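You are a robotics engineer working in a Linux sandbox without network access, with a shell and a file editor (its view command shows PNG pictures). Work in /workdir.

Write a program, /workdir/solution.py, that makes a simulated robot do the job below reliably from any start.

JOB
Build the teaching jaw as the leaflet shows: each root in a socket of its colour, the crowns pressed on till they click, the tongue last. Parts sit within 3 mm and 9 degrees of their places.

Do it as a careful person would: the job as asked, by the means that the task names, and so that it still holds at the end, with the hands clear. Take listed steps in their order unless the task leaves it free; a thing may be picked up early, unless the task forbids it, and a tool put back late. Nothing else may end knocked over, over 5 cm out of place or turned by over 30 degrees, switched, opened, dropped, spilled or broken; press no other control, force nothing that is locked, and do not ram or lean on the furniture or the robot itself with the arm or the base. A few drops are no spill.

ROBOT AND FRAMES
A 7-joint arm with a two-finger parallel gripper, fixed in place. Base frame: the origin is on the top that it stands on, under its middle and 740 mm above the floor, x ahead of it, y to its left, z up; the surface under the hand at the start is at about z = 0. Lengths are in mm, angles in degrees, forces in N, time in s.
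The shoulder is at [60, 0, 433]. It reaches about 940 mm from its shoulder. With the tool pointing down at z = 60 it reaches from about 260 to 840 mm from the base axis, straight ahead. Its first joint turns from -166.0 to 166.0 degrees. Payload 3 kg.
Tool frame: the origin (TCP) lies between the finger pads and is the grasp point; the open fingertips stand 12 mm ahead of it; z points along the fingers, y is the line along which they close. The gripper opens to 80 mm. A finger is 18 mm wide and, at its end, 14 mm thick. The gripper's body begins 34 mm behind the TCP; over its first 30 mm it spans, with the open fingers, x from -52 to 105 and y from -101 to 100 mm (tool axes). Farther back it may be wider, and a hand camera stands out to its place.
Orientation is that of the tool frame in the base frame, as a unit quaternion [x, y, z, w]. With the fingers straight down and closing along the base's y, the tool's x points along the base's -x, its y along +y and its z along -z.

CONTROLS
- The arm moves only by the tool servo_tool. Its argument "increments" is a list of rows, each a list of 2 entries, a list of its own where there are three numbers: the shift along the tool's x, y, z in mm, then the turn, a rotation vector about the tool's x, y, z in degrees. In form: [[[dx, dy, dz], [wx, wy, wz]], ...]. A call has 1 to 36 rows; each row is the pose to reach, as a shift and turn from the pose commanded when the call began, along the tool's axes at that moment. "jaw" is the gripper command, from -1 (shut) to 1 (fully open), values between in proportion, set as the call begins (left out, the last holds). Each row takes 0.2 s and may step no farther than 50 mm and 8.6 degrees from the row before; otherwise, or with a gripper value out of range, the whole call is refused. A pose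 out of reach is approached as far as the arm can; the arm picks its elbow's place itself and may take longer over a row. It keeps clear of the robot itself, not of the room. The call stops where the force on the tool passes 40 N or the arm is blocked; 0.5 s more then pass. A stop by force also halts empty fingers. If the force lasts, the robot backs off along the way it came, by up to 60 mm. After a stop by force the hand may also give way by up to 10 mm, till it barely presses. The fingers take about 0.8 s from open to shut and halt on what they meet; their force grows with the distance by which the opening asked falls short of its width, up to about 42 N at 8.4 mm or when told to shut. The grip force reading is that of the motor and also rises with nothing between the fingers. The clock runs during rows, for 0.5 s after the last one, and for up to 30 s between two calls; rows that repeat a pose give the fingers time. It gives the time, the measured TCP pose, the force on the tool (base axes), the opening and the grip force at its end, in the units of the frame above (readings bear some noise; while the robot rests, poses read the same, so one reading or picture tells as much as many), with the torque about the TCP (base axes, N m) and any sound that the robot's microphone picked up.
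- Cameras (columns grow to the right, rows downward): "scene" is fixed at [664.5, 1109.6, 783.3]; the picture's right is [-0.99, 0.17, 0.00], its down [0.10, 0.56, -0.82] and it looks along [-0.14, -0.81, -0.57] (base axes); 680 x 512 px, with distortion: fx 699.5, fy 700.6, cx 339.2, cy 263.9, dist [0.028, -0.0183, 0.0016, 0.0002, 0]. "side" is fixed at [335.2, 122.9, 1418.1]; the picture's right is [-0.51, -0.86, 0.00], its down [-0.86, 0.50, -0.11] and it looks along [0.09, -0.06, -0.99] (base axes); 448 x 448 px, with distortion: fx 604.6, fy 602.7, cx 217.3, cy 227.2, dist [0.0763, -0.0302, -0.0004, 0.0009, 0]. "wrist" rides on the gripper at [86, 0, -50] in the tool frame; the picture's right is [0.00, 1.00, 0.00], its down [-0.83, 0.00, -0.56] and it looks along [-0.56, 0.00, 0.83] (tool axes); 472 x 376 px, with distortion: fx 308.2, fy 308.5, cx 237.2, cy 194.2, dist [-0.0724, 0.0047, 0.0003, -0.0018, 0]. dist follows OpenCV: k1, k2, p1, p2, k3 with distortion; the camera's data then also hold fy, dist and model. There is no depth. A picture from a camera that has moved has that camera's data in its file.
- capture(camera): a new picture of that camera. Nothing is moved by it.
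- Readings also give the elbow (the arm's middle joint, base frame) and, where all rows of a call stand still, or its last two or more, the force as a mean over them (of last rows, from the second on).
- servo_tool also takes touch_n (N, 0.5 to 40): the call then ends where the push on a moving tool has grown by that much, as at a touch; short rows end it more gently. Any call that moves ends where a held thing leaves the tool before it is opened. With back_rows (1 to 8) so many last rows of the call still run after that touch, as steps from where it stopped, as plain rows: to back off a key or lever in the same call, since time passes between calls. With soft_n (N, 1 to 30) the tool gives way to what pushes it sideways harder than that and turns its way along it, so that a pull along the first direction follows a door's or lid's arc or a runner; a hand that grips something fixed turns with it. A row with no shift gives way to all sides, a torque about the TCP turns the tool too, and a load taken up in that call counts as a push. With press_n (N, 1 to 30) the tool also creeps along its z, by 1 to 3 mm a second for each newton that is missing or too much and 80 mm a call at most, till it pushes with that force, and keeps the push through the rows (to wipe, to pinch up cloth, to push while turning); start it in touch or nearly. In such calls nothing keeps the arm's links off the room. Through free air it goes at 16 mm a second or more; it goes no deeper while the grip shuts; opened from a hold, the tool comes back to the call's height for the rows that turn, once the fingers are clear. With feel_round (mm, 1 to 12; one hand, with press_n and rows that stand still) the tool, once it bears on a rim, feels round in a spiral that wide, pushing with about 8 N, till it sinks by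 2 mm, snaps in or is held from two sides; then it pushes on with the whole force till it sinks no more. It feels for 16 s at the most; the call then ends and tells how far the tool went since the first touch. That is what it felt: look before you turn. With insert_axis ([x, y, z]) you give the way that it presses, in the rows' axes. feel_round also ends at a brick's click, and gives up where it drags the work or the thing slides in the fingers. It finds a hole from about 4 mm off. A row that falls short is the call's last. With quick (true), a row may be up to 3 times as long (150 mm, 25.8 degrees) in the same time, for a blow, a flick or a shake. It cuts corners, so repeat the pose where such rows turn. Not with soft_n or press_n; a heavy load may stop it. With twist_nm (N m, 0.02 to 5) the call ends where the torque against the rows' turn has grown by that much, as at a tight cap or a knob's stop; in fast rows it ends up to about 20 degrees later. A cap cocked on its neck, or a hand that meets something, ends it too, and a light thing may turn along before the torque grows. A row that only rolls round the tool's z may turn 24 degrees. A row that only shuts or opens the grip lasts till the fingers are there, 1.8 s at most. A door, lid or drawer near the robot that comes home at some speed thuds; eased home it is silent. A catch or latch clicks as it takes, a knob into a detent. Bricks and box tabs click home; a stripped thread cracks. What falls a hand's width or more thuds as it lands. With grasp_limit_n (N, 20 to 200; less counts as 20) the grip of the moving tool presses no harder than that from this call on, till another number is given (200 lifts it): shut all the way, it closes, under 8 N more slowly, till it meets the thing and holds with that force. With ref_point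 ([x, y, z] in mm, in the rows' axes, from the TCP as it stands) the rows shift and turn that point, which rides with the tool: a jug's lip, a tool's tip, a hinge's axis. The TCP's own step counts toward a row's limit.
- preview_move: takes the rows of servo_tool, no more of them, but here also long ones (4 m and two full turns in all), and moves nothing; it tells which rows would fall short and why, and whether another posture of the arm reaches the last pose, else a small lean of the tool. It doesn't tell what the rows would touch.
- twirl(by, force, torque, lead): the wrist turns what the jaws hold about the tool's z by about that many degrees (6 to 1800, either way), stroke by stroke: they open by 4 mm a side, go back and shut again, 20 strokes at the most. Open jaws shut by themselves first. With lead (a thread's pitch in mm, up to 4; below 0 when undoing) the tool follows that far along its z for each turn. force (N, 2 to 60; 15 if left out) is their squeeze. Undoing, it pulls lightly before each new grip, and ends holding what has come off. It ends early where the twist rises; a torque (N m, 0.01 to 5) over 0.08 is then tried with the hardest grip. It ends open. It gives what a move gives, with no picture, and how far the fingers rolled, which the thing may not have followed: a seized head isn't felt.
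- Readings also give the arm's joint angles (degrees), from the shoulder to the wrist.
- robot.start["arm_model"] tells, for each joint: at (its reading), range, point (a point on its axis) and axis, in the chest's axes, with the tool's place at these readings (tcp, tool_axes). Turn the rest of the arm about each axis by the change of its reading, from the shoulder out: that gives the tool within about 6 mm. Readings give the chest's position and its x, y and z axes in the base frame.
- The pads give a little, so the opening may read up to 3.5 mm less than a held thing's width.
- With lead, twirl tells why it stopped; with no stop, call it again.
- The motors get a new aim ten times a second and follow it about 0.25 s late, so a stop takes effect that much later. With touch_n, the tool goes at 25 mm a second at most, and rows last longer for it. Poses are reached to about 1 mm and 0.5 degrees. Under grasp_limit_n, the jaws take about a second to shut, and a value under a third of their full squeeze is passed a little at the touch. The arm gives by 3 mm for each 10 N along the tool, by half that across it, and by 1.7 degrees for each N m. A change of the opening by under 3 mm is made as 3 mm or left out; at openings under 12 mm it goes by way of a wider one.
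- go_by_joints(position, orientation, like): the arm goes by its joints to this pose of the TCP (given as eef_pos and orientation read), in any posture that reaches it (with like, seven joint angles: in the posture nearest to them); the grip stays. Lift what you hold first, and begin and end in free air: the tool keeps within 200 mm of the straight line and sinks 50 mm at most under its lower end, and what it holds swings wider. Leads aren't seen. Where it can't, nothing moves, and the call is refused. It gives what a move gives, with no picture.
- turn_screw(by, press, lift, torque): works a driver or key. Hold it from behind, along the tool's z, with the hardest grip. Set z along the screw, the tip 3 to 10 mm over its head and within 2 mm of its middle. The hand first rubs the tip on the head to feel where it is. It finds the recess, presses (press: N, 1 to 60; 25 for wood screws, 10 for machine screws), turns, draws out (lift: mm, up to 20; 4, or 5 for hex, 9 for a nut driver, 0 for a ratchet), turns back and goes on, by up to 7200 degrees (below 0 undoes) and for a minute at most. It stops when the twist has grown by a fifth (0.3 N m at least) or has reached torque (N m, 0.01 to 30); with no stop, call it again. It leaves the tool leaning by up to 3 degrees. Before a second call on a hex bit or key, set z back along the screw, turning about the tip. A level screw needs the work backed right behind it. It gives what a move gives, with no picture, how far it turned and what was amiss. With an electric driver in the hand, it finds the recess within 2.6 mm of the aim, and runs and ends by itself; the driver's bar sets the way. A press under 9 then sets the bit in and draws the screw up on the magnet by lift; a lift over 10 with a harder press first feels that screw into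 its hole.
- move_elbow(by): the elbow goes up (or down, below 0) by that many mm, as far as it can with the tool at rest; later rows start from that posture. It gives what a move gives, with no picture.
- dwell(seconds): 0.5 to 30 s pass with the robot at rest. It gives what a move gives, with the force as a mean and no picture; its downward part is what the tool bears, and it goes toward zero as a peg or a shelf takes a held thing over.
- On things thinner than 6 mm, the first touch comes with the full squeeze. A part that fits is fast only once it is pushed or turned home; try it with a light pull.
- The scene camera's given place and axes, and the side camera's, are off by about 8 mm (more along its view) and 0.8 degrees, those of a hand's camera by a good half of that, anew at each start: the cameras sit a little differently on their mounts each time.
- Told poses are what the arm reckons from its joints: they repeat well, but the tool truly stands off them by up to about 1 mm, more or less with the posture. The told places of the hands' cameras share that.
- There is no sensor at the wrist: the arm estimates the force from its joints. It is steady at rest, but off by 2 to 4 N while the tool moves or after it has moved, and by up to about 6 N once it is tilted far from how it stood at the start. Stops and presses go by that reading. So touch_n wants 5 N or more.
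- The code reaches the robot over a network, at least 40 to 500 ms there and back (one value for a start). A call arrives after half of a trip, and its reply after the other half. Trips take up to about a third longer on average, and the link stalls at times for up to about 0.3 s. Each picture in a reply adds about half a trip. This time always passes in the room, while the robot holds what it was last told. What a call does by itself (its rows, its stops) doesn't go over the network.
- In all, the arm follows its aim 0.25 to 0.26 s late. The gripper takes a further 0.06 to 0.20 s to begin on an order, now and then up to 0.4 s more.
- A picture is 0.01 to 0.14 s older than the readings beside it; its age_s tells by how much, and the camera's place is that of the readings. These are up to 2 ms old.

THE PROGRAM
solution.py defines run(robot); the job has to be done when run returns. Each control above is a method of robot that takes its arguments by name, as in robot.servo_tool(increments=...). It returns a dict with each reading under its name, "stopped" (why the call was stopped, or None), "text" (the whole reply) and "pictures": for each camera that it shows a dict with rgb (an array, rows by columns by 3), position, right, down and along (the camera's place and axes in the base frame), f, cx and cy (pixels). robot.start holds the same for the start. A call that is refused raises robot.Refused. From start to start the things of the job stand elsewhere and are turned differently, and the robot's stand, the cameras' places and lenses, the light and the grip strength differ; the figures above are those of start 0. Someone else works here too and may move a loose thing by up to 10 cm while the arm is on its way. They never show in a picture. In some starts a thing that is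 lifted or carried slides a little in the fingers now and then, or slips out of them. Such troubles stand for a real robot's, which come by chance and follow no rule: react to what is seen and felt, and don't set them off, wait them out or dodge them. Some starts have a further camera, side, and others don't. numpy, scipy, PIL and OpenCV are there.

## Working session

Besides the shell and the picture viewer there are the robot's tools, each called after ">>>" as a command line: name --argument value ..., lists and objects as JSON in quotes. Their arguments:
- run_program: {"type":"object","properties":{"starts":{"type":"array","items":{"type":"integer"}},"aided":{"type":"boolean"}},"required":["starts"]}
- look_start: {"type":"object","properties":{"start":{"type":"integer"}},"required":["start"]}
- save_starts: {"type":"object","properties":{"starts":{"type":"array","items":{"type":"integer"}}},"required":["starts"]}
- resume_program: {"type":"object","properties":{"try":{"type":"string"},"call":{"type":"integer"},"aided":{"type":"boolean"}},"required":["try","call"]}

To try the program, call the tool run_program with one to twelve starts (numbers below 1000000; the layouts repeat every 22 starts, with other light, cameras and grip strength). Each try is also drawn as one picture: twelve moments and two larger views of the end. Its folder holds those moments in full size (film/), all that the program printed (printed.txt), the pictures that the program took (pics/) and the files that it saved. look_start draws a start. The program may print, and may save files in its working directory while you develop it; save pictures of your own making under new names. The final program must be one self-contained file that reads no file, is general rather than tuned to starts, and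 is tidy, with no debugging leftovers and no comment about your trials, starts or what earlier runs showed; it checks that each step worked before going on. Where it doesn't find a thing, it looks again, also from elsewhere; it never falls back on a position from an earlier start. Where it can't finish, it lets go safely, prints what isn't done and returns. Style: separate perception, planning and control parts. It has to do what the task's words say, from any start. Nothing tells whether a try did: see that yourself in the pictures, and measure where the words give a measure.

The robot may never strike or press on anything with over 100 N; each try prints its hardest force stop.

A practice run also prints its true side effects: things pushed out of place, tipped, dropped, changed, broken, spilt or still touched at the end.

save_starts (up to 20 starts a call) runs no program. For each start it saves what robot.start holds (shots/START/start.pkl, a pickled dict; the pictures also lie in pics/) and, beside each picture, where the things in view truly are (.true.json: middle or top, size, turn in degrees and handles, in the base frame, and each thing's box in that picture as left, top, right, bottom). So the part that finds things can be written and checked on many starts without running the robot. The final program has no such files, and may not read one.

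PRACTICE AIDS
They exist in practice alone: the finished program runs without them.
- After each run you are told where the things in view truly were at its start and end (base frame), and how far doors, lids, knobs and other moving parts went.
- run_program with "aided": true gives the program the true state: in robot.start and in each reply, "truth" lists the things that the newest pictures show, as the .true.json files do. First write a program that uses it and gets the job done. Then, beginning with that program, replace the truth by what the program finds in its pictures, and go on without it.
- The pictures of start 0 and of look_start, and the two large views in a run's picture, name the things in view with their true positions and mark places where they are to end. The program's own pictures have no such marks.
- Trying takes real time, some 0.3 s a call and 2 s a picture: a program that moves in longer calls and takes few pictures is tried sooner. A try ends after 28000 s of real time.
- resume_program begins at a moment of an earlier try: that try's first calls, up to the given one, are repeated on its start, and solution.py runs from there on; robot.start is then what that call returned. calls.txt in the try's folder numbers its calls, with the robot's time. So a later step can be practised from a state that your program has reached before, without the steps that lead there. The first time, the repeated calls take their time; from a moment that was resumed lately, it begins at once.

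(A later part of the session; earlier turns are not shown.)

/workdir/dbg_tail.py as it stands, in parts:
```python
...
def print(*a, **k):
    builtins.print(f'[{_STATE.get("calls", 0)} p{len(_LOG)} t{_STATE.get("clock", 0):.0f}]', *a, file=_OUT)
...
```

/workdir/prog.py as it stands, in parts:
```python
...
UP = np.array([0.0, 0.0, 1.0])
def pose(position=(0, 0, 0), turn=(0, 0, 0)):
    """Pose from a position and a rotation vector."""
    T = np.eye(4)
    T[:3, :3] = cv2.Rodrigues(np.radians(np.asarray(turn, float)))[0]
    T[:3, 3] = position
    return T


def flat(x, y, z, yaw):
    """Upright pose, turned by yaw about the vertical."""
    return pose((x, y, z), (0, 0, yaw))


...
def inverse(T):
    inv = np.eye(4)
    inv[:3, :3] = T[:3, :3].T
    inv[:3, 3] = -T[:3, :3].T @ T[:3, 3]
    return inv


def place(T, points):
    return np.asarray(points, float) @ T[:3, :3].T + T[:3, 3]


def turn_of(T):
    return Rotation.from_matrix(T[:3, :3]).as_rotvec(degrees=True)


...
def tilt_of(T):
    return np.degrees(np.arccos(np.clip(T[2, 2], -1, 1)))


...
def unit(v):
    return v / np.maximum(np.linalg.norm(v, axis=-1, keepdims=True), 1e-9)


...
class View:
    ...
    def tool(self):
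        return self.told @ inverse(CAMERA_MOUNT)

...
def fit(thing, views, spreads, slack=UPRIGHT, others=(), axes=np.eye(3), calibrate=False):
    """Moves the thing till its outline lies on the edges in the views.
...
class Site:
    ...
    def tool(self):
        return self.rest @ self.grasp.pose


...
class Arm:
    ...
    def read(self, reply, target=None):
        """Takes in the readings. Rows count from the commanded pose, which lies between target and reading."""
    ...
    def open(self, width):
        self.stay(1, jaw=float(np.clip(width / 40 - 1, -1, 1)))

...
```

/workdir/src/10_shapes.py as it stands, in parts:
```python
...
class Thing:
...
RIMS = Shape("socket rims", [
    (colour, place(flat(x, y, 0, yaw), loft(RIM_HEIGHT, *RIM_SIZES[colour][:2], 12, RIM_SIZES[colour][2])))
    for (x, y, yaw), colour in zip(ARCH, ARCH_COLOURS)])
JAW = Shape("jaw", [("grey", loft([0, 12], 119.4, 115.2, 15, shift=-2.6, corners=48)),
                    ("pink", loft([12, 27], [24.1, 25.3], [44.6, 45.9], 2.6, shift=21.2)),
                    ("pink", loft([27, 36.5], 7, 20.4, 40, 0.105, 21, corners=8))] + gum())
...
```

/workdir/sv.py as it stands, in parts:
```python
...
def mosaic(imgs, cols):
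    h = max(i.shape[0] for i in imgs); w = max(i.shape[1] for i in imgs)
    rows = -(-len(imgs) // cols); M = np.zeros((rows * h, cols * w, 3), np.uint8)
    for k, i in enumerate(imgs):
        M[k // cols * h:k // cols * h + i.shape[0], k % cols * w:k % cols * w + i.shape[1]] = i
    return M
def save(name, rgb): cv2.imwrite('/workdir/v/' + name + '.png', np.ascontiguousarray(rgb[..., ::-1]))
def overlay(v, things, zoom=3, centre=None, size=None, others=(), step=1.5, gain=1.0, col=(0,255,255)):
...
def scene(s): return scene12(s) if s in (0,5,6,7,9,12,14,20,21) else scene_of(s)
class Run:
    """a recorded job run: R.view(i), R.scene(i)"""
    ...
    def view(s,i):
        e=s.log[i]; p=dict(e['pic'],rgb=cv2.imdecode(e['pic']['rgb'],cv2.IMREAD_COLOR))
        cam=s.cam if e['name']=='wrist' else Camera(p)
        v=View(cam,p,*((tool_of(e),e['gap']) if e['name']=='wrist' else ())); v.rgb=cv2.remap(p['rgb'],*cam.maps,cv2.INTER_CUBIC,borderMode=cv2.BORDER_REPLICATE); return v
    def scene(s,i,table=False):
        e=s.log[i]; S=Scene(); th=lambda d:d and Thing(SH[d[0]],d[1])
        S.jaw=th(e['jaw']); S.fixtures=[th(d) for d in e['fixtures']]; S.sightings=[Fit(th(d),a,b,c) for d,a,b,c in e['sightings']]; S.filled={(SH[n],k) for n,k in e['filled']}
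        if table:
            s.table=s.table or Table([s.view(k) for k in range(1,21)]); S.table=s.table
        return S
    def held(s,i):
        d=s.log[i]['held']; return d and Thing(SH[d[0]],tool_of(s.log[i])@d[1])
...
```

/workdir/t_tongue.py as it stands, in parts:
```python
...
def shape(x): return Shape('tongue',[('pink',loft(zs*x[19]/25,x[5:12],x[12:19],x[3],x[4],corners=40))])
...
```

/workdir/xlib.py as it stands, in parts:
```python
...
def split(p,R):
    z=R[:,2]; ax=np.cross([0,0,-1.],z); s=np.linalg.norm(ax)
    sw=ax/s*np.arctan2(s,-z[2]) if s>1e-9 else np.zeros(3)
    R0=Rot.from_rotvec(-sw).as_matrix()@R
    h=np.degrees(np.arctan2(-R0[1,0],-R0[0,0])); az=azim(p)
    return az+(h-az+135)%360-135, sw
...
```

View /workdir/start0/pics/000_scene.png

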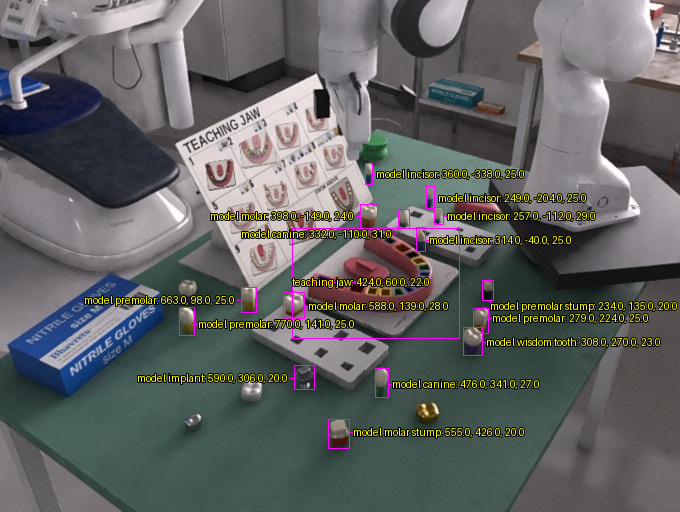

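```bash
cd /workdir && cat runs/013_start9/out.txt | cut -c1-130 | head -170
```

```text
[62 p30 t127] incisor [410.8 -68.2  24.9] yaw -110 tilt 0 lean 0 askew 0.0 seat 3 cost 0.8
[64 p31 t135]    hover 0.73 0.79 81 [0.7 0.6] [0.1 0.2] 0.63 0.76
[68 p31 t144]    grip 17.0 16.9
[72 p32 t149]    in hand 0.55 0.91 65 [-1.5 -0.   1.7] [-1.1  1.9 -0.8]
[72 p32 t149]    jaw 0.18 224 rims 0.10 205 [-0.4 -0.4] [-0.2 -0.7]
[74 p32 t154]    down -1.8 [-0.2 -0. ] None 
[77 p33 t156]    seated 0.24 0.02 55 [-0.1  0.1 -3.4] [ 0.6 -0.5 -0.6]
[83 p36 t166] incisor [253.9 -38.3  28.8] yaw -134 tilt 0 lean 38 askew 0.0 seat 0 cost 4.1
[85 p37 t172]    hover 0.55 0.73 103 [1.  0.4] [0.3 1. ] 0.54 0.67
[89 p37 t180]    grip 15.3 17.1
[93 p38 t186]    in hand 0.59 0.79 94 [-1.1 -0.2  1.3] [-0.9  3.5 -0.2]
[93 p38 t186]    jaw 0.16 87 rims 0.15 114 [0.1 0.2] [-0.3  0.5]
[95 p38 t190]    down -1.1 [ 0.3 -0.3] None 
[98 p39 t194]    seated 0.19 0.22 77 [-0.  -0.6  1.4] [ 2.4 -0.1 -0.1]
[105 p42 t206] incisor [ 410.1 -164.8   24.9] yaw -19 tilt 0 lean 0 askew 0.0 seat 1 cost 2.2
[107 p43 t217]    hover 0.73 0.85 87 [0.5 0.6] [0.  0.8] 0.64 0.81
[111 p43 t226]    grip 15.6 17.1
[115 p44 t234]    in hand 0.65 0.71 68 [-0.9 -0.3  0. ] [-1.   1.9  0.6]
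[115 p44 t234]    jaw 0.16 141 rims 0.14 163 [ 0.9 -0.5] [0.  0.5]
[117 p44 t239]    down -0.2 [ 0.4 -0.3] None 
[120 p45 t242]    seated 0.20 0.04 53 [ 0.1 -0.3  1.1] [0.3 0.1 0.2]
[187 p78 t378] incisor [344.3 124.7   6.3] yaw 106 tilt 84 lean 90 askew 0.0 seat None cost 6.9
[189 p79 t388]    hover 0.70 0.72 103 [0.6 0.5] [0.1 1.1] 0.68 0.78
[193 p79 t396]    grip 15.3 17.1
[196 p80 t400]    in hand 0.61 0.64 77 [-0.5  0.2  1.7] [-0.  -0.2  0. ]
[198 p80 t406]    down -1.1 [ 0.  -0.5] None 
[206 p83 t418] incisor [350.  296.8   6.1] yaw 125 tilt 83 lean 55 askew 15.0 seat None cost 10.0
[209 p84 t431]    hover 0.68 0.68 110 [0.6 0.4] [0.3 0.5] 0.67 0.77
[213 p84 t440]    grip 15.3 17.3
[217 p85 t447]    in hand 0.61 0.83 34 [-1.4  0.4  0.8] [0.5 1.  0.1]
[219 p85 t453]    down -0.1 [ 0.5 -0.1] None 
[235 p92 t479] SETBACK the incisor isn't where it was
[243 p95 t498] SETBACK no way to take the incisor
[251 p98 t518] SETBACK no way to take the incisor
[258 p101 t536] canine [297.9 112.1  26.2] yaw -159 tilt 0 lean 10 askew 0.0 seat 0 cost 2.4
[260 p102 t541]    hover 0.71 0.83 106 [0.7 0.2] [0.2 0. ] 0.65 0.83
[264 p102 t549]    grip 19.7 21.0
[269 p103 t556]    in hand 0.72 0.69 77 [ 0.3  0.2 -0.1] [-0.6  0.8 -0.5]
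[269 p103 t556]    jaw 0.42 129 rims 0.43 132 [-0.3 -0. ] [-0.3  0.1]
[271 p103 t560]    down 0.8 [ 0.9 -0.2] None 
[274 p104 t563]    seated 0.74 0.49 78 [-0.2  0.1  0.4] [ 0.4  0.  -0.3]
[282 p107 t578] canine [ 376.9 -242.6   26.2] yaw 10 tilt 0 lean 0 askew 0.0 seat 1 cost 1.4
[284 p108 t585]    hover 0.68 0.86 97 [0.7 0.4] [0.1 0. ] 0.65 0.86
[288 p108 t594]    grip 19.7 21.0
[292 p109 t601]    in hand 0.59 0.86 70 [ 0.6 -0.1 -0.2] [-0.5  1.4 -1.1]
[292 p109 t601]    jaw 0.44 161 rims 0.44 99 [-0.1 -0.3] [-0.1 -0.3]
[294 p109 t606]    down -0.2 [-0.1  0.1] None 
[297 p110 t610]    seated 0.71 0.56 57 [-0.2 -0.3  0.4] [-0.2  0.1  0.1]
[303 p113 t620] premolar [373.3 175.1  24. ] yaw 37 tilt 0 lean 0 askew 0.0 seat 1 cost 1.0
[305 p114 t631]    hover 0.65 0.89 112 [0.1 0.3] [0.  0.3] 0.62 0.84
[309 p114 t639]    grip 22.8 24.8
[314 p115 t646]    in hand 0.65 0.71 92 [-0.7  0.1  1.3] [-0.2 -0.5 -0.2]
[314 p115 t646]    jaw 0.45 144 rims 0.48 130 [-0.1 -0. ] [0.  0.2]
[316 p115 t651]    down -1.3 [-0.4 -0. ] None 
[319 p116 t654]    seated 0.55 0.77 76 [-0.2  0.  -0.8] [0.5 0.4 0.4]
[326 p119 t666] premolar [292.3  -0.2  28. ] yaw 134 tilt 0 lean 30 askew 0.0 seat 0 cost 3.5
[328 p120 t673]    hover 0.38 0.50 79 [0.6 0.3] [0.2 0.4] 0.50 0.65
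[332 p120 t682]    grip 22.8 24.8
[336 p121 t688]    in hand 0.72 0.84 54 [0.6 0.4 0.9] [-0.3  0.5 -0.4]
[336 p121 t688]    jaw 0.52 154 rims 0.48 78 [0.  0.5] [0.3 0.5]
[338 p121 t693]    down 0.7 [-0.1 -0. ] None 
[341 p122 t696]    seated 0.61 0.53 84 [ 0.6 -0.1 -0.1] [ 0.4 -1.7 -0.1]
[343 p123 t699] SETBACK no way to take the premolar
[346 p124 t711] SETBACK no way to take the premolar
[349 p125 t720] SETBACK no way to take the premolar
[352 p126 t729] SETBACK no way to take the premolar
[355 p127 t738] SETBACK no way to take the premolar
[364 p130 t758] molar [785.7 171.8  23.3] yaw -27 tilt 0 lean 0 askew 0.0 seat 0 cost 0.9
[366 p131 t763]    hover 0.71 0.83 139 [0.8 0.6] [0.1 0.3] 0.65 0.82
[370 p131 t772]    grip 28.6 29.6
[374 p132 t778]    in hand 0.69 0.69 79 [-1.4  0.2  0.8] [-0.3 -2.1 -0.3]
[374 p132 t778]    jaw 0.54 169 rims 0.40 95 [ 0.6 -0. ] [0.5 0.2]
[376 p132 t782]    down -0.8 [-0.3  0.2] None 
[379 p133 t786]    seated 0.74 0.61 123 [-0.2  0.1  0.3] [ 0.6 -1.2  0.1]
[386 p136 t798] molar [ 447.8 -135.8   23.3] yaw 54 tilt 0 lean 0 askew 0.0 seat 1 cost 1.3
[388 p137 t805]    hover 0.74 0.88 138 [1.  0.5] [0.1 0.2] 0.59 0.86
[392 p137 t814]    grip 30.6 31.5
[396 p138 t819]    in hand 0.71 0.92 85 [0.2 0.  0.4] [ 0.1 -0.8 -0.1]
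[396 p138 t819]    jaw 0.36 200 rims 0.44 133 [0.5 0. ] [ 0.2 -0.5]
[398 p138 t824]    down -0.1 [0.6 0.1] None 
[401 p139 t827]    seated 0.78 0.81 117 [ 0.4 -0.1  0.3] [0.6 0.4 0.5]
[408 p142 t842] wisdom tooth [497.6 356.7  22.1] yaw -99 tilt 0 lean 0 askew 0.0 seat 0 cost 1.2
[410 p143 t853]    hover 0.68 0.84 120 [0.2 0.3] [0. 0.] 0.64 0.74
[414 p143 t861]    grip 24.5 25.9
[418 p144 t868]    in hand 0.59 0.82 97 [-0.1  0.1  0. ] [ 0.6 -0.7 -0. ]
[418 p144 t868]    jaw 0.46 175 rims 0.36 67 [0.5 0.1] [ 1. -0.]
[420 p144 t872]    down -0.1 [0.3 0. ] None 
[423 p145 t875]    seated 0.71 0.79 92 [-0.2 -0.1 -0.6] [ 0.7 -0.9  0.2]
[429 p148 t887] wisdom tooth [603.7 436.7  22.1] yaw -89 tilt 0 lean 0 askew 0.0 seat 1 cost 1.4
[431 p149 t893]    hover 0.71 0.82 121 [0.4 0.4] [0.1 0. ] 0.65 0.73
[435 p149 t902]    grip 26.5 27.7
[440 p150 t910]    in hand 0.62 0.78 110 [-0.5  0.1  0.8] [ 0.1 -0.1  0.1]
[440 p150 t910]    jaw 0.36 157 rims 0.40 103 [1.4 0.2] [ 0.7 -0.6]
[442 p150 t915]    down -0.5 [0.2 0. ] stopped in row 13: the force on the tool changed by as much as was asked; the commanded pos
[445 p151 t918]    seated 0.66 0.81 110 [ 0.6 -0.1 -0.4] [-0.5  0.4  0.7]
[451 p154 t933] implant [718.4 359.6  19.3] yaw 8 tilt 0 lean 0 askew 0.0 seat 0 cost 0.8
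[453 p155 t938]    hover 0.58 0.88 80 [0.4 0.7] [0.1 0.1] 0.47 0.78
[457 p155 t946]    grip 12.2 12.5
[462 p156 t954]    in hand 0.47 0.78 75 [-1.9  0.3  1.4] [0.7 1.6 2.3]
[462 p156 t954]    jaw 0.50 165 rims 0.29 55 [ 0.1 -0.7] [-0.1 -0.2]
[464 p156 t959]    down -0.9 [-0.2  0.3] None 
[467 p157 t962]    seated 0.66 0.76 66 [ 0.1 -0.1 -0.6] [ 0.3 -0.2  0.3]
[474 p160 t974] premolar stump [282.2 200.3  19.3] yaw 51 tilt 0 lean 0 askew 0.0 seat 0 cost 1.6
[476 p161 t980]    hover 0.65 0.69 89 [0.2 0.6] [0.  0.5] 0.62 0.64
[480 p161 t988]    grip 13.3 13.8
[485 p162 t996]    in hand 0.67 0.73 95 [ 0.6  0.3 -0.6] [0.5 1.6 0.6]
[485 p162 t996]    jaw 0.47 151 rims 0.44 78 [ 0.  -0.4] [ 0.2 -0.8]
[487 p162 t1001]    down 0.2 [-0.2  0.4] stopped in row 13: the force on the tool changed by as much as was asked; the commanded p
[490 p163 t1003]    seated 0.72 0.85 83 [ 0.6 -0.2 -0.2] [-0.2 -0.   0.1]
[497 p166 t1013] molar stump [788.9 366.6  19.2] yaw -11 tilt 0 lean 20 askew 0.0 seat 0 cost 2.7
[499 p167 t1018]    hover 0.68 0.64 95 [0.5 0.4] [0.1 0.1] 0.59 0.75
[503 p167 t1027]    grip 17.0 17.9
[508 p168 t1035]    in hand 0.64 0.84 98 [-2.2  0.2  2.5] [ 0.6  0.8 -0.5]
[508 p168 t1035]    jaw 0.57 174 rims 0.35 41 [ 0.7 -0.1] [1. 0.]
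[510 p168 t1040]    down -1.5 [0.1 0.1] None 
[513 p169 t1042]    seated 0.77 0.86 79 [-0.6 -0.2  0.3] [ 0.3 -0.5 -0.4]
[520 p172 t1054] white crown [869.5 229.2   9.1] yaw -149 tilt 0 lean 30 askew 0.0 seat None cost 4.4
[522 p173 t1061]    hover 0.70 0.74 152 [0.3 0.4] [0.1 0.1] 0.66 0.76
[526 p173 t1069]    grip 28.6 29.1
[530 p174 t1075]    in hand 0.29 0.79 101 [ 2.2 -0.6  1.1] [ 0.  -3.2  2.2]
[532 p174 t1081]    down 0.6 [0.2 0.1] None 
[540 p177 t1097] white crown [549.8 424.9   9.1] yaw -120 tilt 0 lean 0 askew 0.0 seat 0 cost 1.3
[542 p178 t1102]    hover 0.72 0.77 127 [0.4 0.1] [0.1 0. ] 0.65 0.67
[546 p178 t1110]    grip 28.9 29.5
[551 p179 t1119]    in hand 0.53 0.76 90 [ 0.  -0.1  0.7] [-0.2  1.1  0.1]
[551 p179 t1119]    jaw 0.49 132 rims 0.31 26 [ 0.3 -0.5] [ 0.2 -0.5]
[553 p179 t1122]    down 9.6 [ 0.4 -0.4] stopped in row 7: the force on the tool changed by as much as was asked; the commanded po
[554 p179 t1126]    felt 0.5 [ 1. -1.] stopped in row 4: it sank and bears again, or is held from two sides; the commanded pose is
[558 p180 t1129]    seated 0.69 0.88 134 [ 0.9 -0.   0.8] [ 0.2 -0.8 -0. ]
[565 p183 t1143] steel crown [469.7 273.8  10. ] yaw 142 tilt 0 lean 0 askew 0.0 seat 0 cost 0.9
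[567 p184 t1150]    hover 0.71 0.76 70 [0.4 0.3] [0.  0.7] 0.61 0.83
[571 p184 t1158]    grip 22.8 23.7
[576 p185 t1164]    in hand 0.33 0.60 70 [ 0.3  0.2 -1.3] [ 0.4 -4.6 -0.9]
[576 p185 t1164]    jaw 0.45 136 rims 0.43 69 [ 0.  -0.4] [ 0.3 -0.8]
[578 p185 t1168]    down 3.5 [ 0.8 -0.2] stopped in row 8: the force on the tool changed by as much as was asked; the commanded po
[579 p185 t1170]    pressed -0.7 [ 0.8 -0.3] None snap
[583 p186 t1174]    seated 0.52 0.68 93 [-0.3 -0.3  0.9] [0.3 1.  0.1]
[590 p189 t1187] gold crown [731.8 272.    9. ] yaw 98 tilt 0 lean 0 askew 0.0 seat 0 cost 1.2
[592 p190 t1195]    hover 0.68 0.80 165 [0.2 0.8] [0.  0.2] 0.62 0.79
[596 p190 t1203]    grip 28.9 28.5
[600 p191 t1209]    in hand 0.51 0.55 131 [ 1.2 -0.1 -0.1] [-0.2  2.1 -1.4]
[600 p191 t1209]    jaw 0.48 130 rims 0.35 35 [0.3 0.2] [0.3 0.3]
[602 p191 t1213]    down 5.7 [0.7 0.3] stopped in row 8: the force on the tool changed by as much as was asked; the commanded pose
[603 p191 t1215]    pressed -1.9 [ 3.  -0.4] None snap
[607 p192 t1220]    seated 0.59 0.53 179 [ 0.5 -0.2 -0.3] [ 1.  -6.7 -0.2]
[614 p195 t1231] tongue [ 207.2 -165.9   12.6] yaw 50 tilt 0 lean 10 askew 0.0 seat 0 cost 4.2
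[616 p196 t1238]    hover 0.76 0.89 116 [1.3 0.3] [0.2 0. ] 0.69 0.88
[620 p196 t1248]    grip 48.3 50.4
[625 p197 t1258]    in hand 0.46 0.79 59 [-1.1 -0.   2.1] [ 0.6 -1.7  0.9]
[625 p197 t1258]    jaw 0.52 68 rims 0.36 42 [ 0.8 -0.2] [ 1.  -0.4]
[627 p197 t1263]    down 1.5 [ 2.3 -1.7] stopped in row 11: the force on the tool changed by as much as was asked; the commanded p
[628 p197 t1265]    pressed 1.4 [ 2.7 -2. ] None 
[632 p198 t1270]    seated 0.52 0.90 110 [-0.6  0.7  0.9] [2.9 0.6 0.2]
```

```bash
cd /workdir && grep -n -E "^(55[3-7]|57[89]|58[0-2]|60[2-6]|62[7-9]|63[01]) " runs/013_start9/calls2.txt | sed 's/ q\[.*//' | cut -c1-520; cat t_moved.py | head -20; tail -30 runs/013_start9/printed.txt | cut -c1-300; ls runs/013_start9
```

```text
374:553 servo_tool [[0.6, -0.1, 31.2], [0.0, 0.1, 0.1]] {'touch_n': 12} -> t1122.3 [457.8, -30.3, 69.8] F[-0.4, -0.8, 2.8] gap28.9 gf39.1 stopped in row 7: the force on the tool changed by as much as was asked; the commanded pose now lies on the row's line, as far along as the tool got None
375:554 servo_tool [[0, 0, 0], [0, 0, 0]] {'press_n': 28, 'insert_axis': [0.01977072669807288, 0.002940835660828948, 0.9998002149686939], 'feel_round': 4} -> t1125.6 [458.4, -30.9, 60.7] F[-0.8, -3.8, 6.7] gap28.9 gf38.9 stopped in row 4: it sank and bears again, or is held from two sides; the commanded pose is now the measured one snap
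376:555 servo_tool [[-0.0, -0.0, -0.3], [0.0, 0.0, 0.0]] {} -> t1126.7 [458.3, -30.8, 60.7] F[-0.1, -3.0, 2.2] gap28.9 gf39.2 None None
377:556 servo_tool [[0, 0, 0], [0, 0, 0]] {'jaw': -0.05249999999999999} -> t1127.9 [458.3, -30.8, 60.6] F[0.1, -3.0, 1.1] gap37.7 gf0.2 None None
378:557 servo_tool [[-0.9, -0.1, -39.7], [0.0, 0.0, 0.0]] {} -> t1129.4 [458.5, -30.9, 100.4] F[-0.7, -2.9, 1.7] gap37.7 gf0.1 None None
393:578 servo_tool [[-2.7, -0.4, 33.3], [0.0, -0.1, -0.1]] {'touch_n': 12} -> t1168.1 [428.4, 23.3, 61.7] F[-2.2, -1.7, 3.3] gap22.8 gf39.2 stopped in row 8: the force on the tool changed by as much as was asked; the commanded pose now lies on the row's line, as far along as the tool got None
394:579 servo_tool [[0, 0, 0], [0, 0, 0]] {'press_n': 28, 'insert_axis': [-0.08327492022986596, -0.008035509833900133, 0.9964942138529548]} -> t1170.4 [428.4, 23.2, 57.5] F[-5.5, -2.1, 26.7] gap22.8 gf38.8 None snap
395:580 servo_tool [[0.0, 0.0, -0.3], [0.0, 0.0, 0.0]] {} -> t1171.5 [428.4, 23.2, 57.5] F[-5.5, -2.0, 26.7] gap22.8 gf39.1 None None
396:581 servo_tool [[0, 0, 0], [0, 0, 0]] {'jaw': -0.20499999999999996} -> t1173.0 [428.3, 23.3, 57.4] F[-2.0, -2.1, 0.6] gap32.0 gf0.0 None None
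397:582 servo_tool [[3.5, 0.4, -43.3], [0.0, 0.0, 0.0]] {} -> t1174.5 [427.8, 23.2, 92.0] F[-0.7, -0.8, 0.6] gap32.0 gf0.0 None None
411:602 servo_tool [[1.0, 0.1, 32.1], [-0.0, -0.0, -0.0]] {'touch_n': 12} -> t1212.6 [549.6, 110.6, 65.2] F[-0.3, -0.6, 0.2] gap28.9 gf39.0 stopped in row 8: the force on the tool changed by as much as was asked; the commanded pose now lies on the row's line, as far along as the tool got None
412:603 servo_tool [[0, 0, 0], [0, 0, 0]] {'press_n': 28, 'insert_axis': [0.03399550153665827, 0.003476358064880683, 0.9994159398418037]} -> t1214.9 [551.9, 109.9, 57.6] F[-8.0, -4.0, 27.4] gap28.6 gf39.3 None snap
413:604 servo_tool [[-0.0, -0.0, -0.3], [0.0, 0.0, 0.0]] {} -> t1216.0 [551.9, 109.9, 57.6] F[-7.8, -3.9, 27.2] gap28.6 gf39.1 None None
414:605 servo_tool [[0, 0, 0], [0, 0, 0]] {'jaw': -0.05999999999999994} -> t1218.2 [551.7, 109.9, 57.8] F[0.2, -0.4, 0.1] gap37.7 gf0.1 None None
415:606 servo_tool [[-1.2, -0.2, -42.5], [0.0, 0.0, 0.0]] {} -> t1219.7 [549.9, 110.3, 88.8] F[-0.7, -2.2, 0.6] gap37.7 gf0.1 None None
430:627 servo_tool [[7.0, -0.5, 48.4], [0.0, 0.0, -0.1]] {'touch_n': 12} -> t1262.6 [518.2, 32.0, 48.4] F[1.2, -1.5, -0.3] gap48.3 gf38.6 stopped in row 11: the force on the tool changed by as much as was asked; the commanded pose now lies on the row's line, as far along as the tool got None
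431:628 servo_tool [[0, 0, 0], [0, 0, 0]] {'press_n': 12, 'insert_axis': [0.15028886706915406, -0.011494689605384974, 0.9885753024155246]} -> t1265.0 [518.6, 31.7, 48.3] F[3.8, -1.1, 6.3] gap48.3 gf38.7 None None
432:629 servo_tool [[-0.3, 0.0, -0.2], [0.0, -0.2, -0.0]] {} -> t1266.2 [518.6, 31.6, 48.3] F[-0.1, 0.9, 4.8] gap48.3 gf38.7 None None
433:630 servo_tool [[0, 0, 0], [0, 0, 0]] {'jaw': 0.4324999999999999} -> t1268.2 [518.6, 31.6, 48.2] F[2.0, -2.5, -1.5] gap57.1 gf0.0 None None
434:631 servo_tool [[-8.2, 0.6, -52.6], [0.0, 0.0, 0.0]] {} -> t1270.0 [518.3, 31.9, 97.2] F[-0.6, -2.8, -0.7] gap57.1 gf0.0 None None
from sv import *
for r in sys.argv[1:]:
    L=pickle.load(open(f'runs/{r}/log.pkl','rb')); last=None
    for k,e in enumerate(L['log']):
        tr=e['truth']; tr=tr['things'] if isinstance(tr,dict) else tr
        for t in tr or []:
            if 'jaw' in t['name']:
                if last is None or np.abs(np.subtract(t['centre'],last)).max()>0.9: print(r,'pic',k,'call',e['number'],'t',e['clock'],t['centre'],t['yaw'],'tcp',e['eef_pos'],'prev seen',seen if last is not None else None)
                last=t['centre']; seen=(k,e['clock'])
cpu 304 filled 18 setbacks 8
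calls.txt
calls2.txt
film
film.png
log.pkl
out.txt
pics
printed.txt
solution.py
```

```bash
cd /workdir && cat > t_hold.py <<'EOF'
from sv import *
def hold_in(view, part, verbose=False):
    closing = view.tool[:3, 1]
    across = unit(np.cross(closing, UP))
    axes = np.c_[across, closing, np.cross(across, closing)]
    grip = pose(view.tool[:3, 3])
    steady = fit(part, [view], [2, 1.2, 0.8, 0.6], (0.4, 0.4, 2, 1, 0.7, 1.5), axes=axes)
    moves = [pose(-slide * UP, pitch * closing + yaw * UP) for slide, pitch, yaw in
             [(0, 0, 0), (4, 0, 0), (8, 0, 0), (-4, 0, 0), (0, 7, 0), (0, -7, 0), (0, 15, 0), (0, -15, 0), (4, 7, 0), (4, -7, 0), (0, 0, 15), (0, 0, -15)]]
    loose = max((fit(Thing(part.shape, grip @ move @ inverse(grip) @ part.pose), [view], [3, 2, 1.2, 0.8, 0.6], (0.8, 0.5, 3, 2, 5, 5), axes=axes)
                 for move in moves), key=lambda found: found.score)
    return steady, loose, axes
def dev(a,b,axes,tool):
    tip=(b.pose-a.pose)[:3,3]@axes; t=turn_of(b.pose@inverse(a.pose))@axes
    return f'{tip.round(1)} {t.round(1)}'
for r in ('013_start0','013_start9'):
    R=Run(r); 
    # planned hold: from the log entry (held at time of picture is the planned one)
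    for i,e in enumerate(R.log):
        if e['held'] is None: continue
        v=R.view(i); p=R.held(i); t0=time.time()
        s,l,ax=hold_in(v,p)
        print(r[-1],i,p.shape.name[:9].ljust(9),f'{180-tilt_of(v.tool):.0f} {s.score:.2f}',dev(p,s.thing,ax,0),f'| {l.score/s.score:.2f}',dev(p,l.thing,ax,0))
EOF
OMP_NUM_THREADS=1 python t_hold.py
```

```text
0 31 incisor   20 0.29 [-0.2 -0.3 -0.3] [-0.5  0.3 -0. ] | 1.01 [ 0.3 -0.3 -1.8] [-0.5  1.3  0.2]
0 37 incisor   30 0.27 [ 0.1 -0.1 -0.1] [ 0.7  0.4 -0.9] | 1.27 [ 0.8 -0.2 -0.6] [0.5 3.4 1.2]
0 43 incisor   10 0.35 [-0.5  0.1 -0.9] [-0.1  0.7 -0.5] | 1.07 [-0.9  0.7 -1.1] [1.4 2.1 8. ]
0 49 incisor   0 0.22 [-0.   0.3 -0.4] [ 0.6  0.5 -0.5] | 1.21 [ 2.   0.3 -2.8] [0.5 2.6 0.6]
0 81 canine    0 0.36 [-0.5 -0.2 -0.5] [-0.3  0.8 -0.2] | 1.05 [-0.9  0.1 -0.9] [0.4 2.  5.1]
0 87 canine    0 0.30 [-0.8  0.1 -0.7] [-0.   0.9 -0.4] | 1.14 [-3.1  0.1  1.1] [-0.5  0.9 -0.9]
0 93 premolar  0 0.36 [ 0.8  0.  -1.4] [ 0.  -0.4  0.2] | 1.09 [ 2.  -0.1 -2. ] [-0.  -0.3  0.6]
9 31 incisor   0 0.29 [-0.1  0.4 -0.8] [ 0.5  0.3 -0. ] | 1.20 [ 1.1  0.7 -2.7] [1.2 2.2 0.9]
9 37 incisor   38 0.33 [-0.3  0.3 -0.1] [0.8 0.5 0.4] | 1.12 [-0.8  0.3 -0.3] [0.5 3.8 9. ]
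9 43 incisor   0 0.27 [-0.3  0.2  0.5] [ 0.6  0.6 -0.1] | 1.12 [ 0.4  0.3 -0.6] [0.9 2.2 0.1]
9 79 incisor   0 0.26 [ 0.1  0.1 -1.3] [ 0.1  0.  -0. ] | 1.00 [ 1.2  0.2 -1.7] [-0.1 -0.6 -0. ]
9 84 incisor   55 0.24 [-0.   0.1 -1.5] [-0.3  0.1  0.1] | 1.04 [-1.9 -0.1 -2.4] [-0.7  2.6  1. ]
9 102 canine    10 0.33 [-0.3  0.4  0.1] [0.4 0.4 0.1] | 1.01 [-0.5  0.6 -0.1] [0.6 1.  0.9]
9 108 canine    0 0.33 [-0.5 -0.  -0.1] [0.  0.6 0.2] | 1.14 [-1.   0.6 -0.4] [1.7 1.9 8.7]
9 114 premolar  0 0.33 [ 0.5  0.2 -0.8] [ 0.1 -0.5  0.1] | 1.03 [ 1.5  0.2 -1.5] [ 0.1 -0.5 -0.1]
9 120 premolar  30 0.35 [-0.7  0.3 -1.1] [-0.1  0.5  0.2] | 1.01 [-0.9  0.4 -1.5] [ 0.1  0.7 -0. ]
9 131 molar     0 0.27 [1.1 0.3 0.3] [ 0.1 -1.6 -0.3] | 1.18 [ 3.1  0.4 -0.9] [ 0.3 -2.2  0.5]
9 137 molar     0 0.44 [ 0.2 -0.  -0.4] [-0.1 -0.5  0.1] | 1.04 [-0.6  0.   0.6] [ 0.  -1.2  0.3]
9 143 wisdom to 0 0.32 [ 0.3 -0.2  0. ] [-0.4 -0.4 -0.1] | 1.07 [ 0.6 -0.3 -0. ] [-0.6 -0.7 -0.7]
9 149 wisdom to 0 0.37 [ 0.2  0.1 -0.7] [-0.  -0.  -0.1] | 1.02 [ 0.9  0.1 -1. ] [-0.2 -0.1 -0.1]
9 155 implant   0 0.19 [ 0.2  0.  -0.6] [-0.2  0.3 -0.2] | 1.31 [ 1.7 -0.1 -1.8] [-0.9  1.4 -2.8]
9 161 premolar  0 0.34 [-0.8 -0.1  0.1] [-0.3  1.2 -0.2] | 1.04 [-2.6 -0.2  1.3] [-0.5  1.3 -0.3]
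9 167 molar stu 20 0.38 [ 0.3 -0.  -2.7] [-0.3  0.5  0.4] | 1.03 [ 0.7  0.4 -3.2] [0.5 0.8 2.5]
9 173 white cro 30 0.15 [-0.  -0.  -2.3] [ 0.4 -0.5  0.1] | 1.49 [-9.4  0.1  1.5] [ 1.3 37.1 -0.9]
9 178 white cro 0 0.29 [ 0.   0.  -0.9] [ 0.1  0.2 -0.1] | 1.01 [-0.2  0.  -0.7] [ 0.2  1.1 -0.2]
9 184 steel cro 0 0.11 [0.  0.2 0.3] [ 0.5  0.1 -0.6] | 1.76 [-1.1 -0.2 -0.5] [-0.6  4.7  2.6]
9 190 gold crow 0 0.23 [-0.5  0.  -0.4] [0.  1.  0.6] | 1.02 [-1.5  0.  -0. ] [0.2 2.2 1.6]
9 196 tongue    10 0.22 [ 0.7  0.  -2.3] [ 0.1  0.1 -0.4] | 1.11 [ 1.1  0.  -2.6] [ 0.3 -0.  -0.4]
```

```bash
cd /workdir && cat > t_hold2.py <<'EOF'
exec(open('t_hold.py').read().split("for r in")[0])
imgs=[]
for r,i in (('013_start9',173),('013_start9',184),('013_start9',155),('013_start0',37)):
    R=Run(r); v=R.view(i); p=R.held(i); s,l,ax=hold_in(v,p)
    imgs+=[overlay(v,[x],3,p.middle,150) for x in (s.thing,l.thing)]
save('a',mosaic(imgs,4))
EOF
OMP_NUM_THREADS=1 python t_hold2.py
```

```text
(no output)
```

View /workdir/v/a.png

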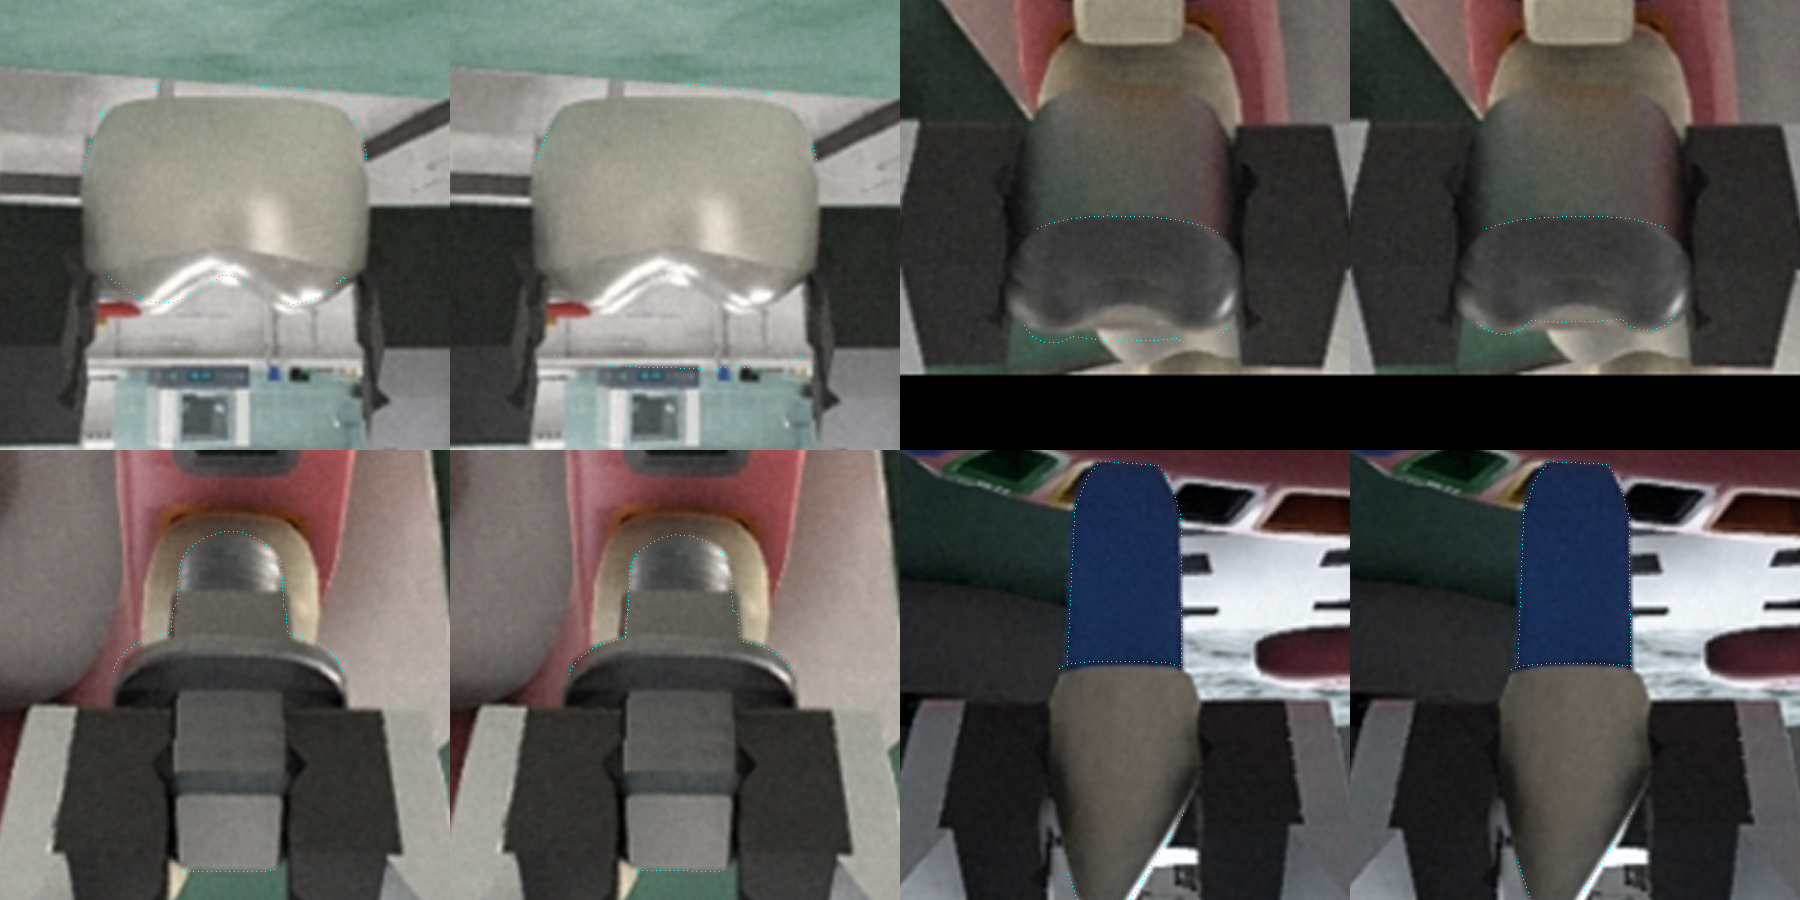

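```bash
cd /workdir && cat > t_jm.py <<'EOF'
from sv import *
rng=np.random.default_rng(0)
def chk(S,v,h):
    others=[t for t in S.things if t is not S.jaw]+[h]
    body=fit(S.jaw,[v],[5,3,2,1.5,1],(4,4,.01,.01,.01,2),others)
    rims=fit(Thing(RIMS,S.jaw.pose),[v],[1.5,1,.7,.5],(1,1,.01,.01,.01,.3),others)
    return body,rims
for r,first in (('013_start0',80),('013_start9',100)):
    R=Run(r)
    for i,e in enumerate(R.log):
        if e['held'] is None or i<first or i==173: continue
        v=R.view(i); h=R.held(i); S=R.scene(i); J=S.jaw.pose; out=[]
        for d in (0,3,6,12,25,40):
            res=[]
            for a in ((0,) if d==0 else (0,90,180,270)):
                S.jaw=Thing(JAW,J@flat(d*np.cos(np.radians(a)),d*np.sin(np.radians(a)),0,0))
                b,m=chk(S,v,h)
                at=place(inverse(S.jaw.pose),h.middle*(1,1,0)); sh=np.linalg.norm(place(b.thing.pose,at)-place(S.jaw.pose,at))
                res.append((b.support if sh<2.5 or d==0 else 0,sh,b.paint,b.count,m.support,m.paint,m.count))
            x=max(res)
            out.append(f'{x[0]:.2f} s{x[1]:.1f} p{x[2]:.2f} n{x[3]} r{x[4]:.2f} {x[5]:.2f} {x[6]}' if d==0 else f'{x[0]:.2f}/{x[4]:.2f}' if x[0] else '-')
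        print(r[-1],i,' | '.join(out))
EOF
OMP_NUM_THREADS=1 python t_jm.py
```

```text
0 81 0.42 s0.3 p0.67 n152 r0.46 0.59 103 | 0.40/0.42 | - | 0.17/0.18 | 0.26/0.13 | 0.25/0.10
0 87 0.43 s1.0 p0.71 n144 r0.41 0.57 128 | 0.43/0.43 | - | 0.23/0.13 | 0.23/0.14 | 0.22/0.11
0 93 0.45 s0.9 p0.73 n148 r0.48 0.48 127 | 0.45/0.48 | - | - | - | 0.26/0.16
9 102 0.42 s0.5 p0.73 n129 r0.43 0.54 132 | - | - | - | 0.18/0.15 | 0.22/0.11
9 108 0.44 s0.4 p0.70 n161 r0.45 0.56 99 | - | - | - | 0.18/0.10 | 0.24/0.11
9 114 0.45 s0.1 p0.84 n144 r0.48 0.53 131 | - | - | - | - | 0.25/0.11
9 120 0.52 s0.6 p0.85 n155 r0.48 0.48 79 | 0.52/0.40 | - | - | 0.18/0.14 | 0.26/0.11
9 131 0.54 s0.6 p0.79 n168 r0.40 0.42 90 | - | - | - | 0.26/0.17 | 0.21/0.12
9 137 0.36 s0.5 p0.55 n200 r0.44 0.46 133 | - | - | 0.26/0.16 | 0.26/0.13 | 0.27/0.11
9 143 0.44 s0.5 p0.67 n176 r0.35 0.39 67 | - | - | - | 0.21/0.22 | 0.21/0.09
9 149 0.37 s1.3 p0.51 n155 r0.40 0.35 103 | 0.37/0.26 | - | - | 0.29/0.09 | 0.20/0.10
9 155 0.50 s0.7 p0.68 n166 r0.29 0.31 56 | 0.50/0.31 | - | - | - | 0.20/0.11
9 161 0.48 s0.7 p0.74 n152 r0.44 0.55 79 | 0.49/0.39 | - | 0.22/0.15 | 0.25/0.13 | 0.20/0.08
9 167 0.57 s0.7 p0.84 n174 r0.36 0.44 41 | 0.56/0.30 | - | - | 0.22/0.12 | 0.25/0.09
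9 178 0.50 s0.5 p0.63 n132 r0.31 0.32 27 | - | - | 0.15/0.00 | 0.15/0.00 | 0.23/0.12
9 184 0.45 s0.8 p0.76 n136 r0.43 0.55 69 | 0.45/0.41 | - | - | 0.25/0.12 | 0.24/0.12
9 190 0.47 s0.4 p0.86 n132 r0.37 0.40 34 | - | - | - | - | -
9 196 0.53 s1.0 p0.76 n68 r0.40 0.42 45 | 0.52/0.38 | - | - | - | 0.16/0.10
```

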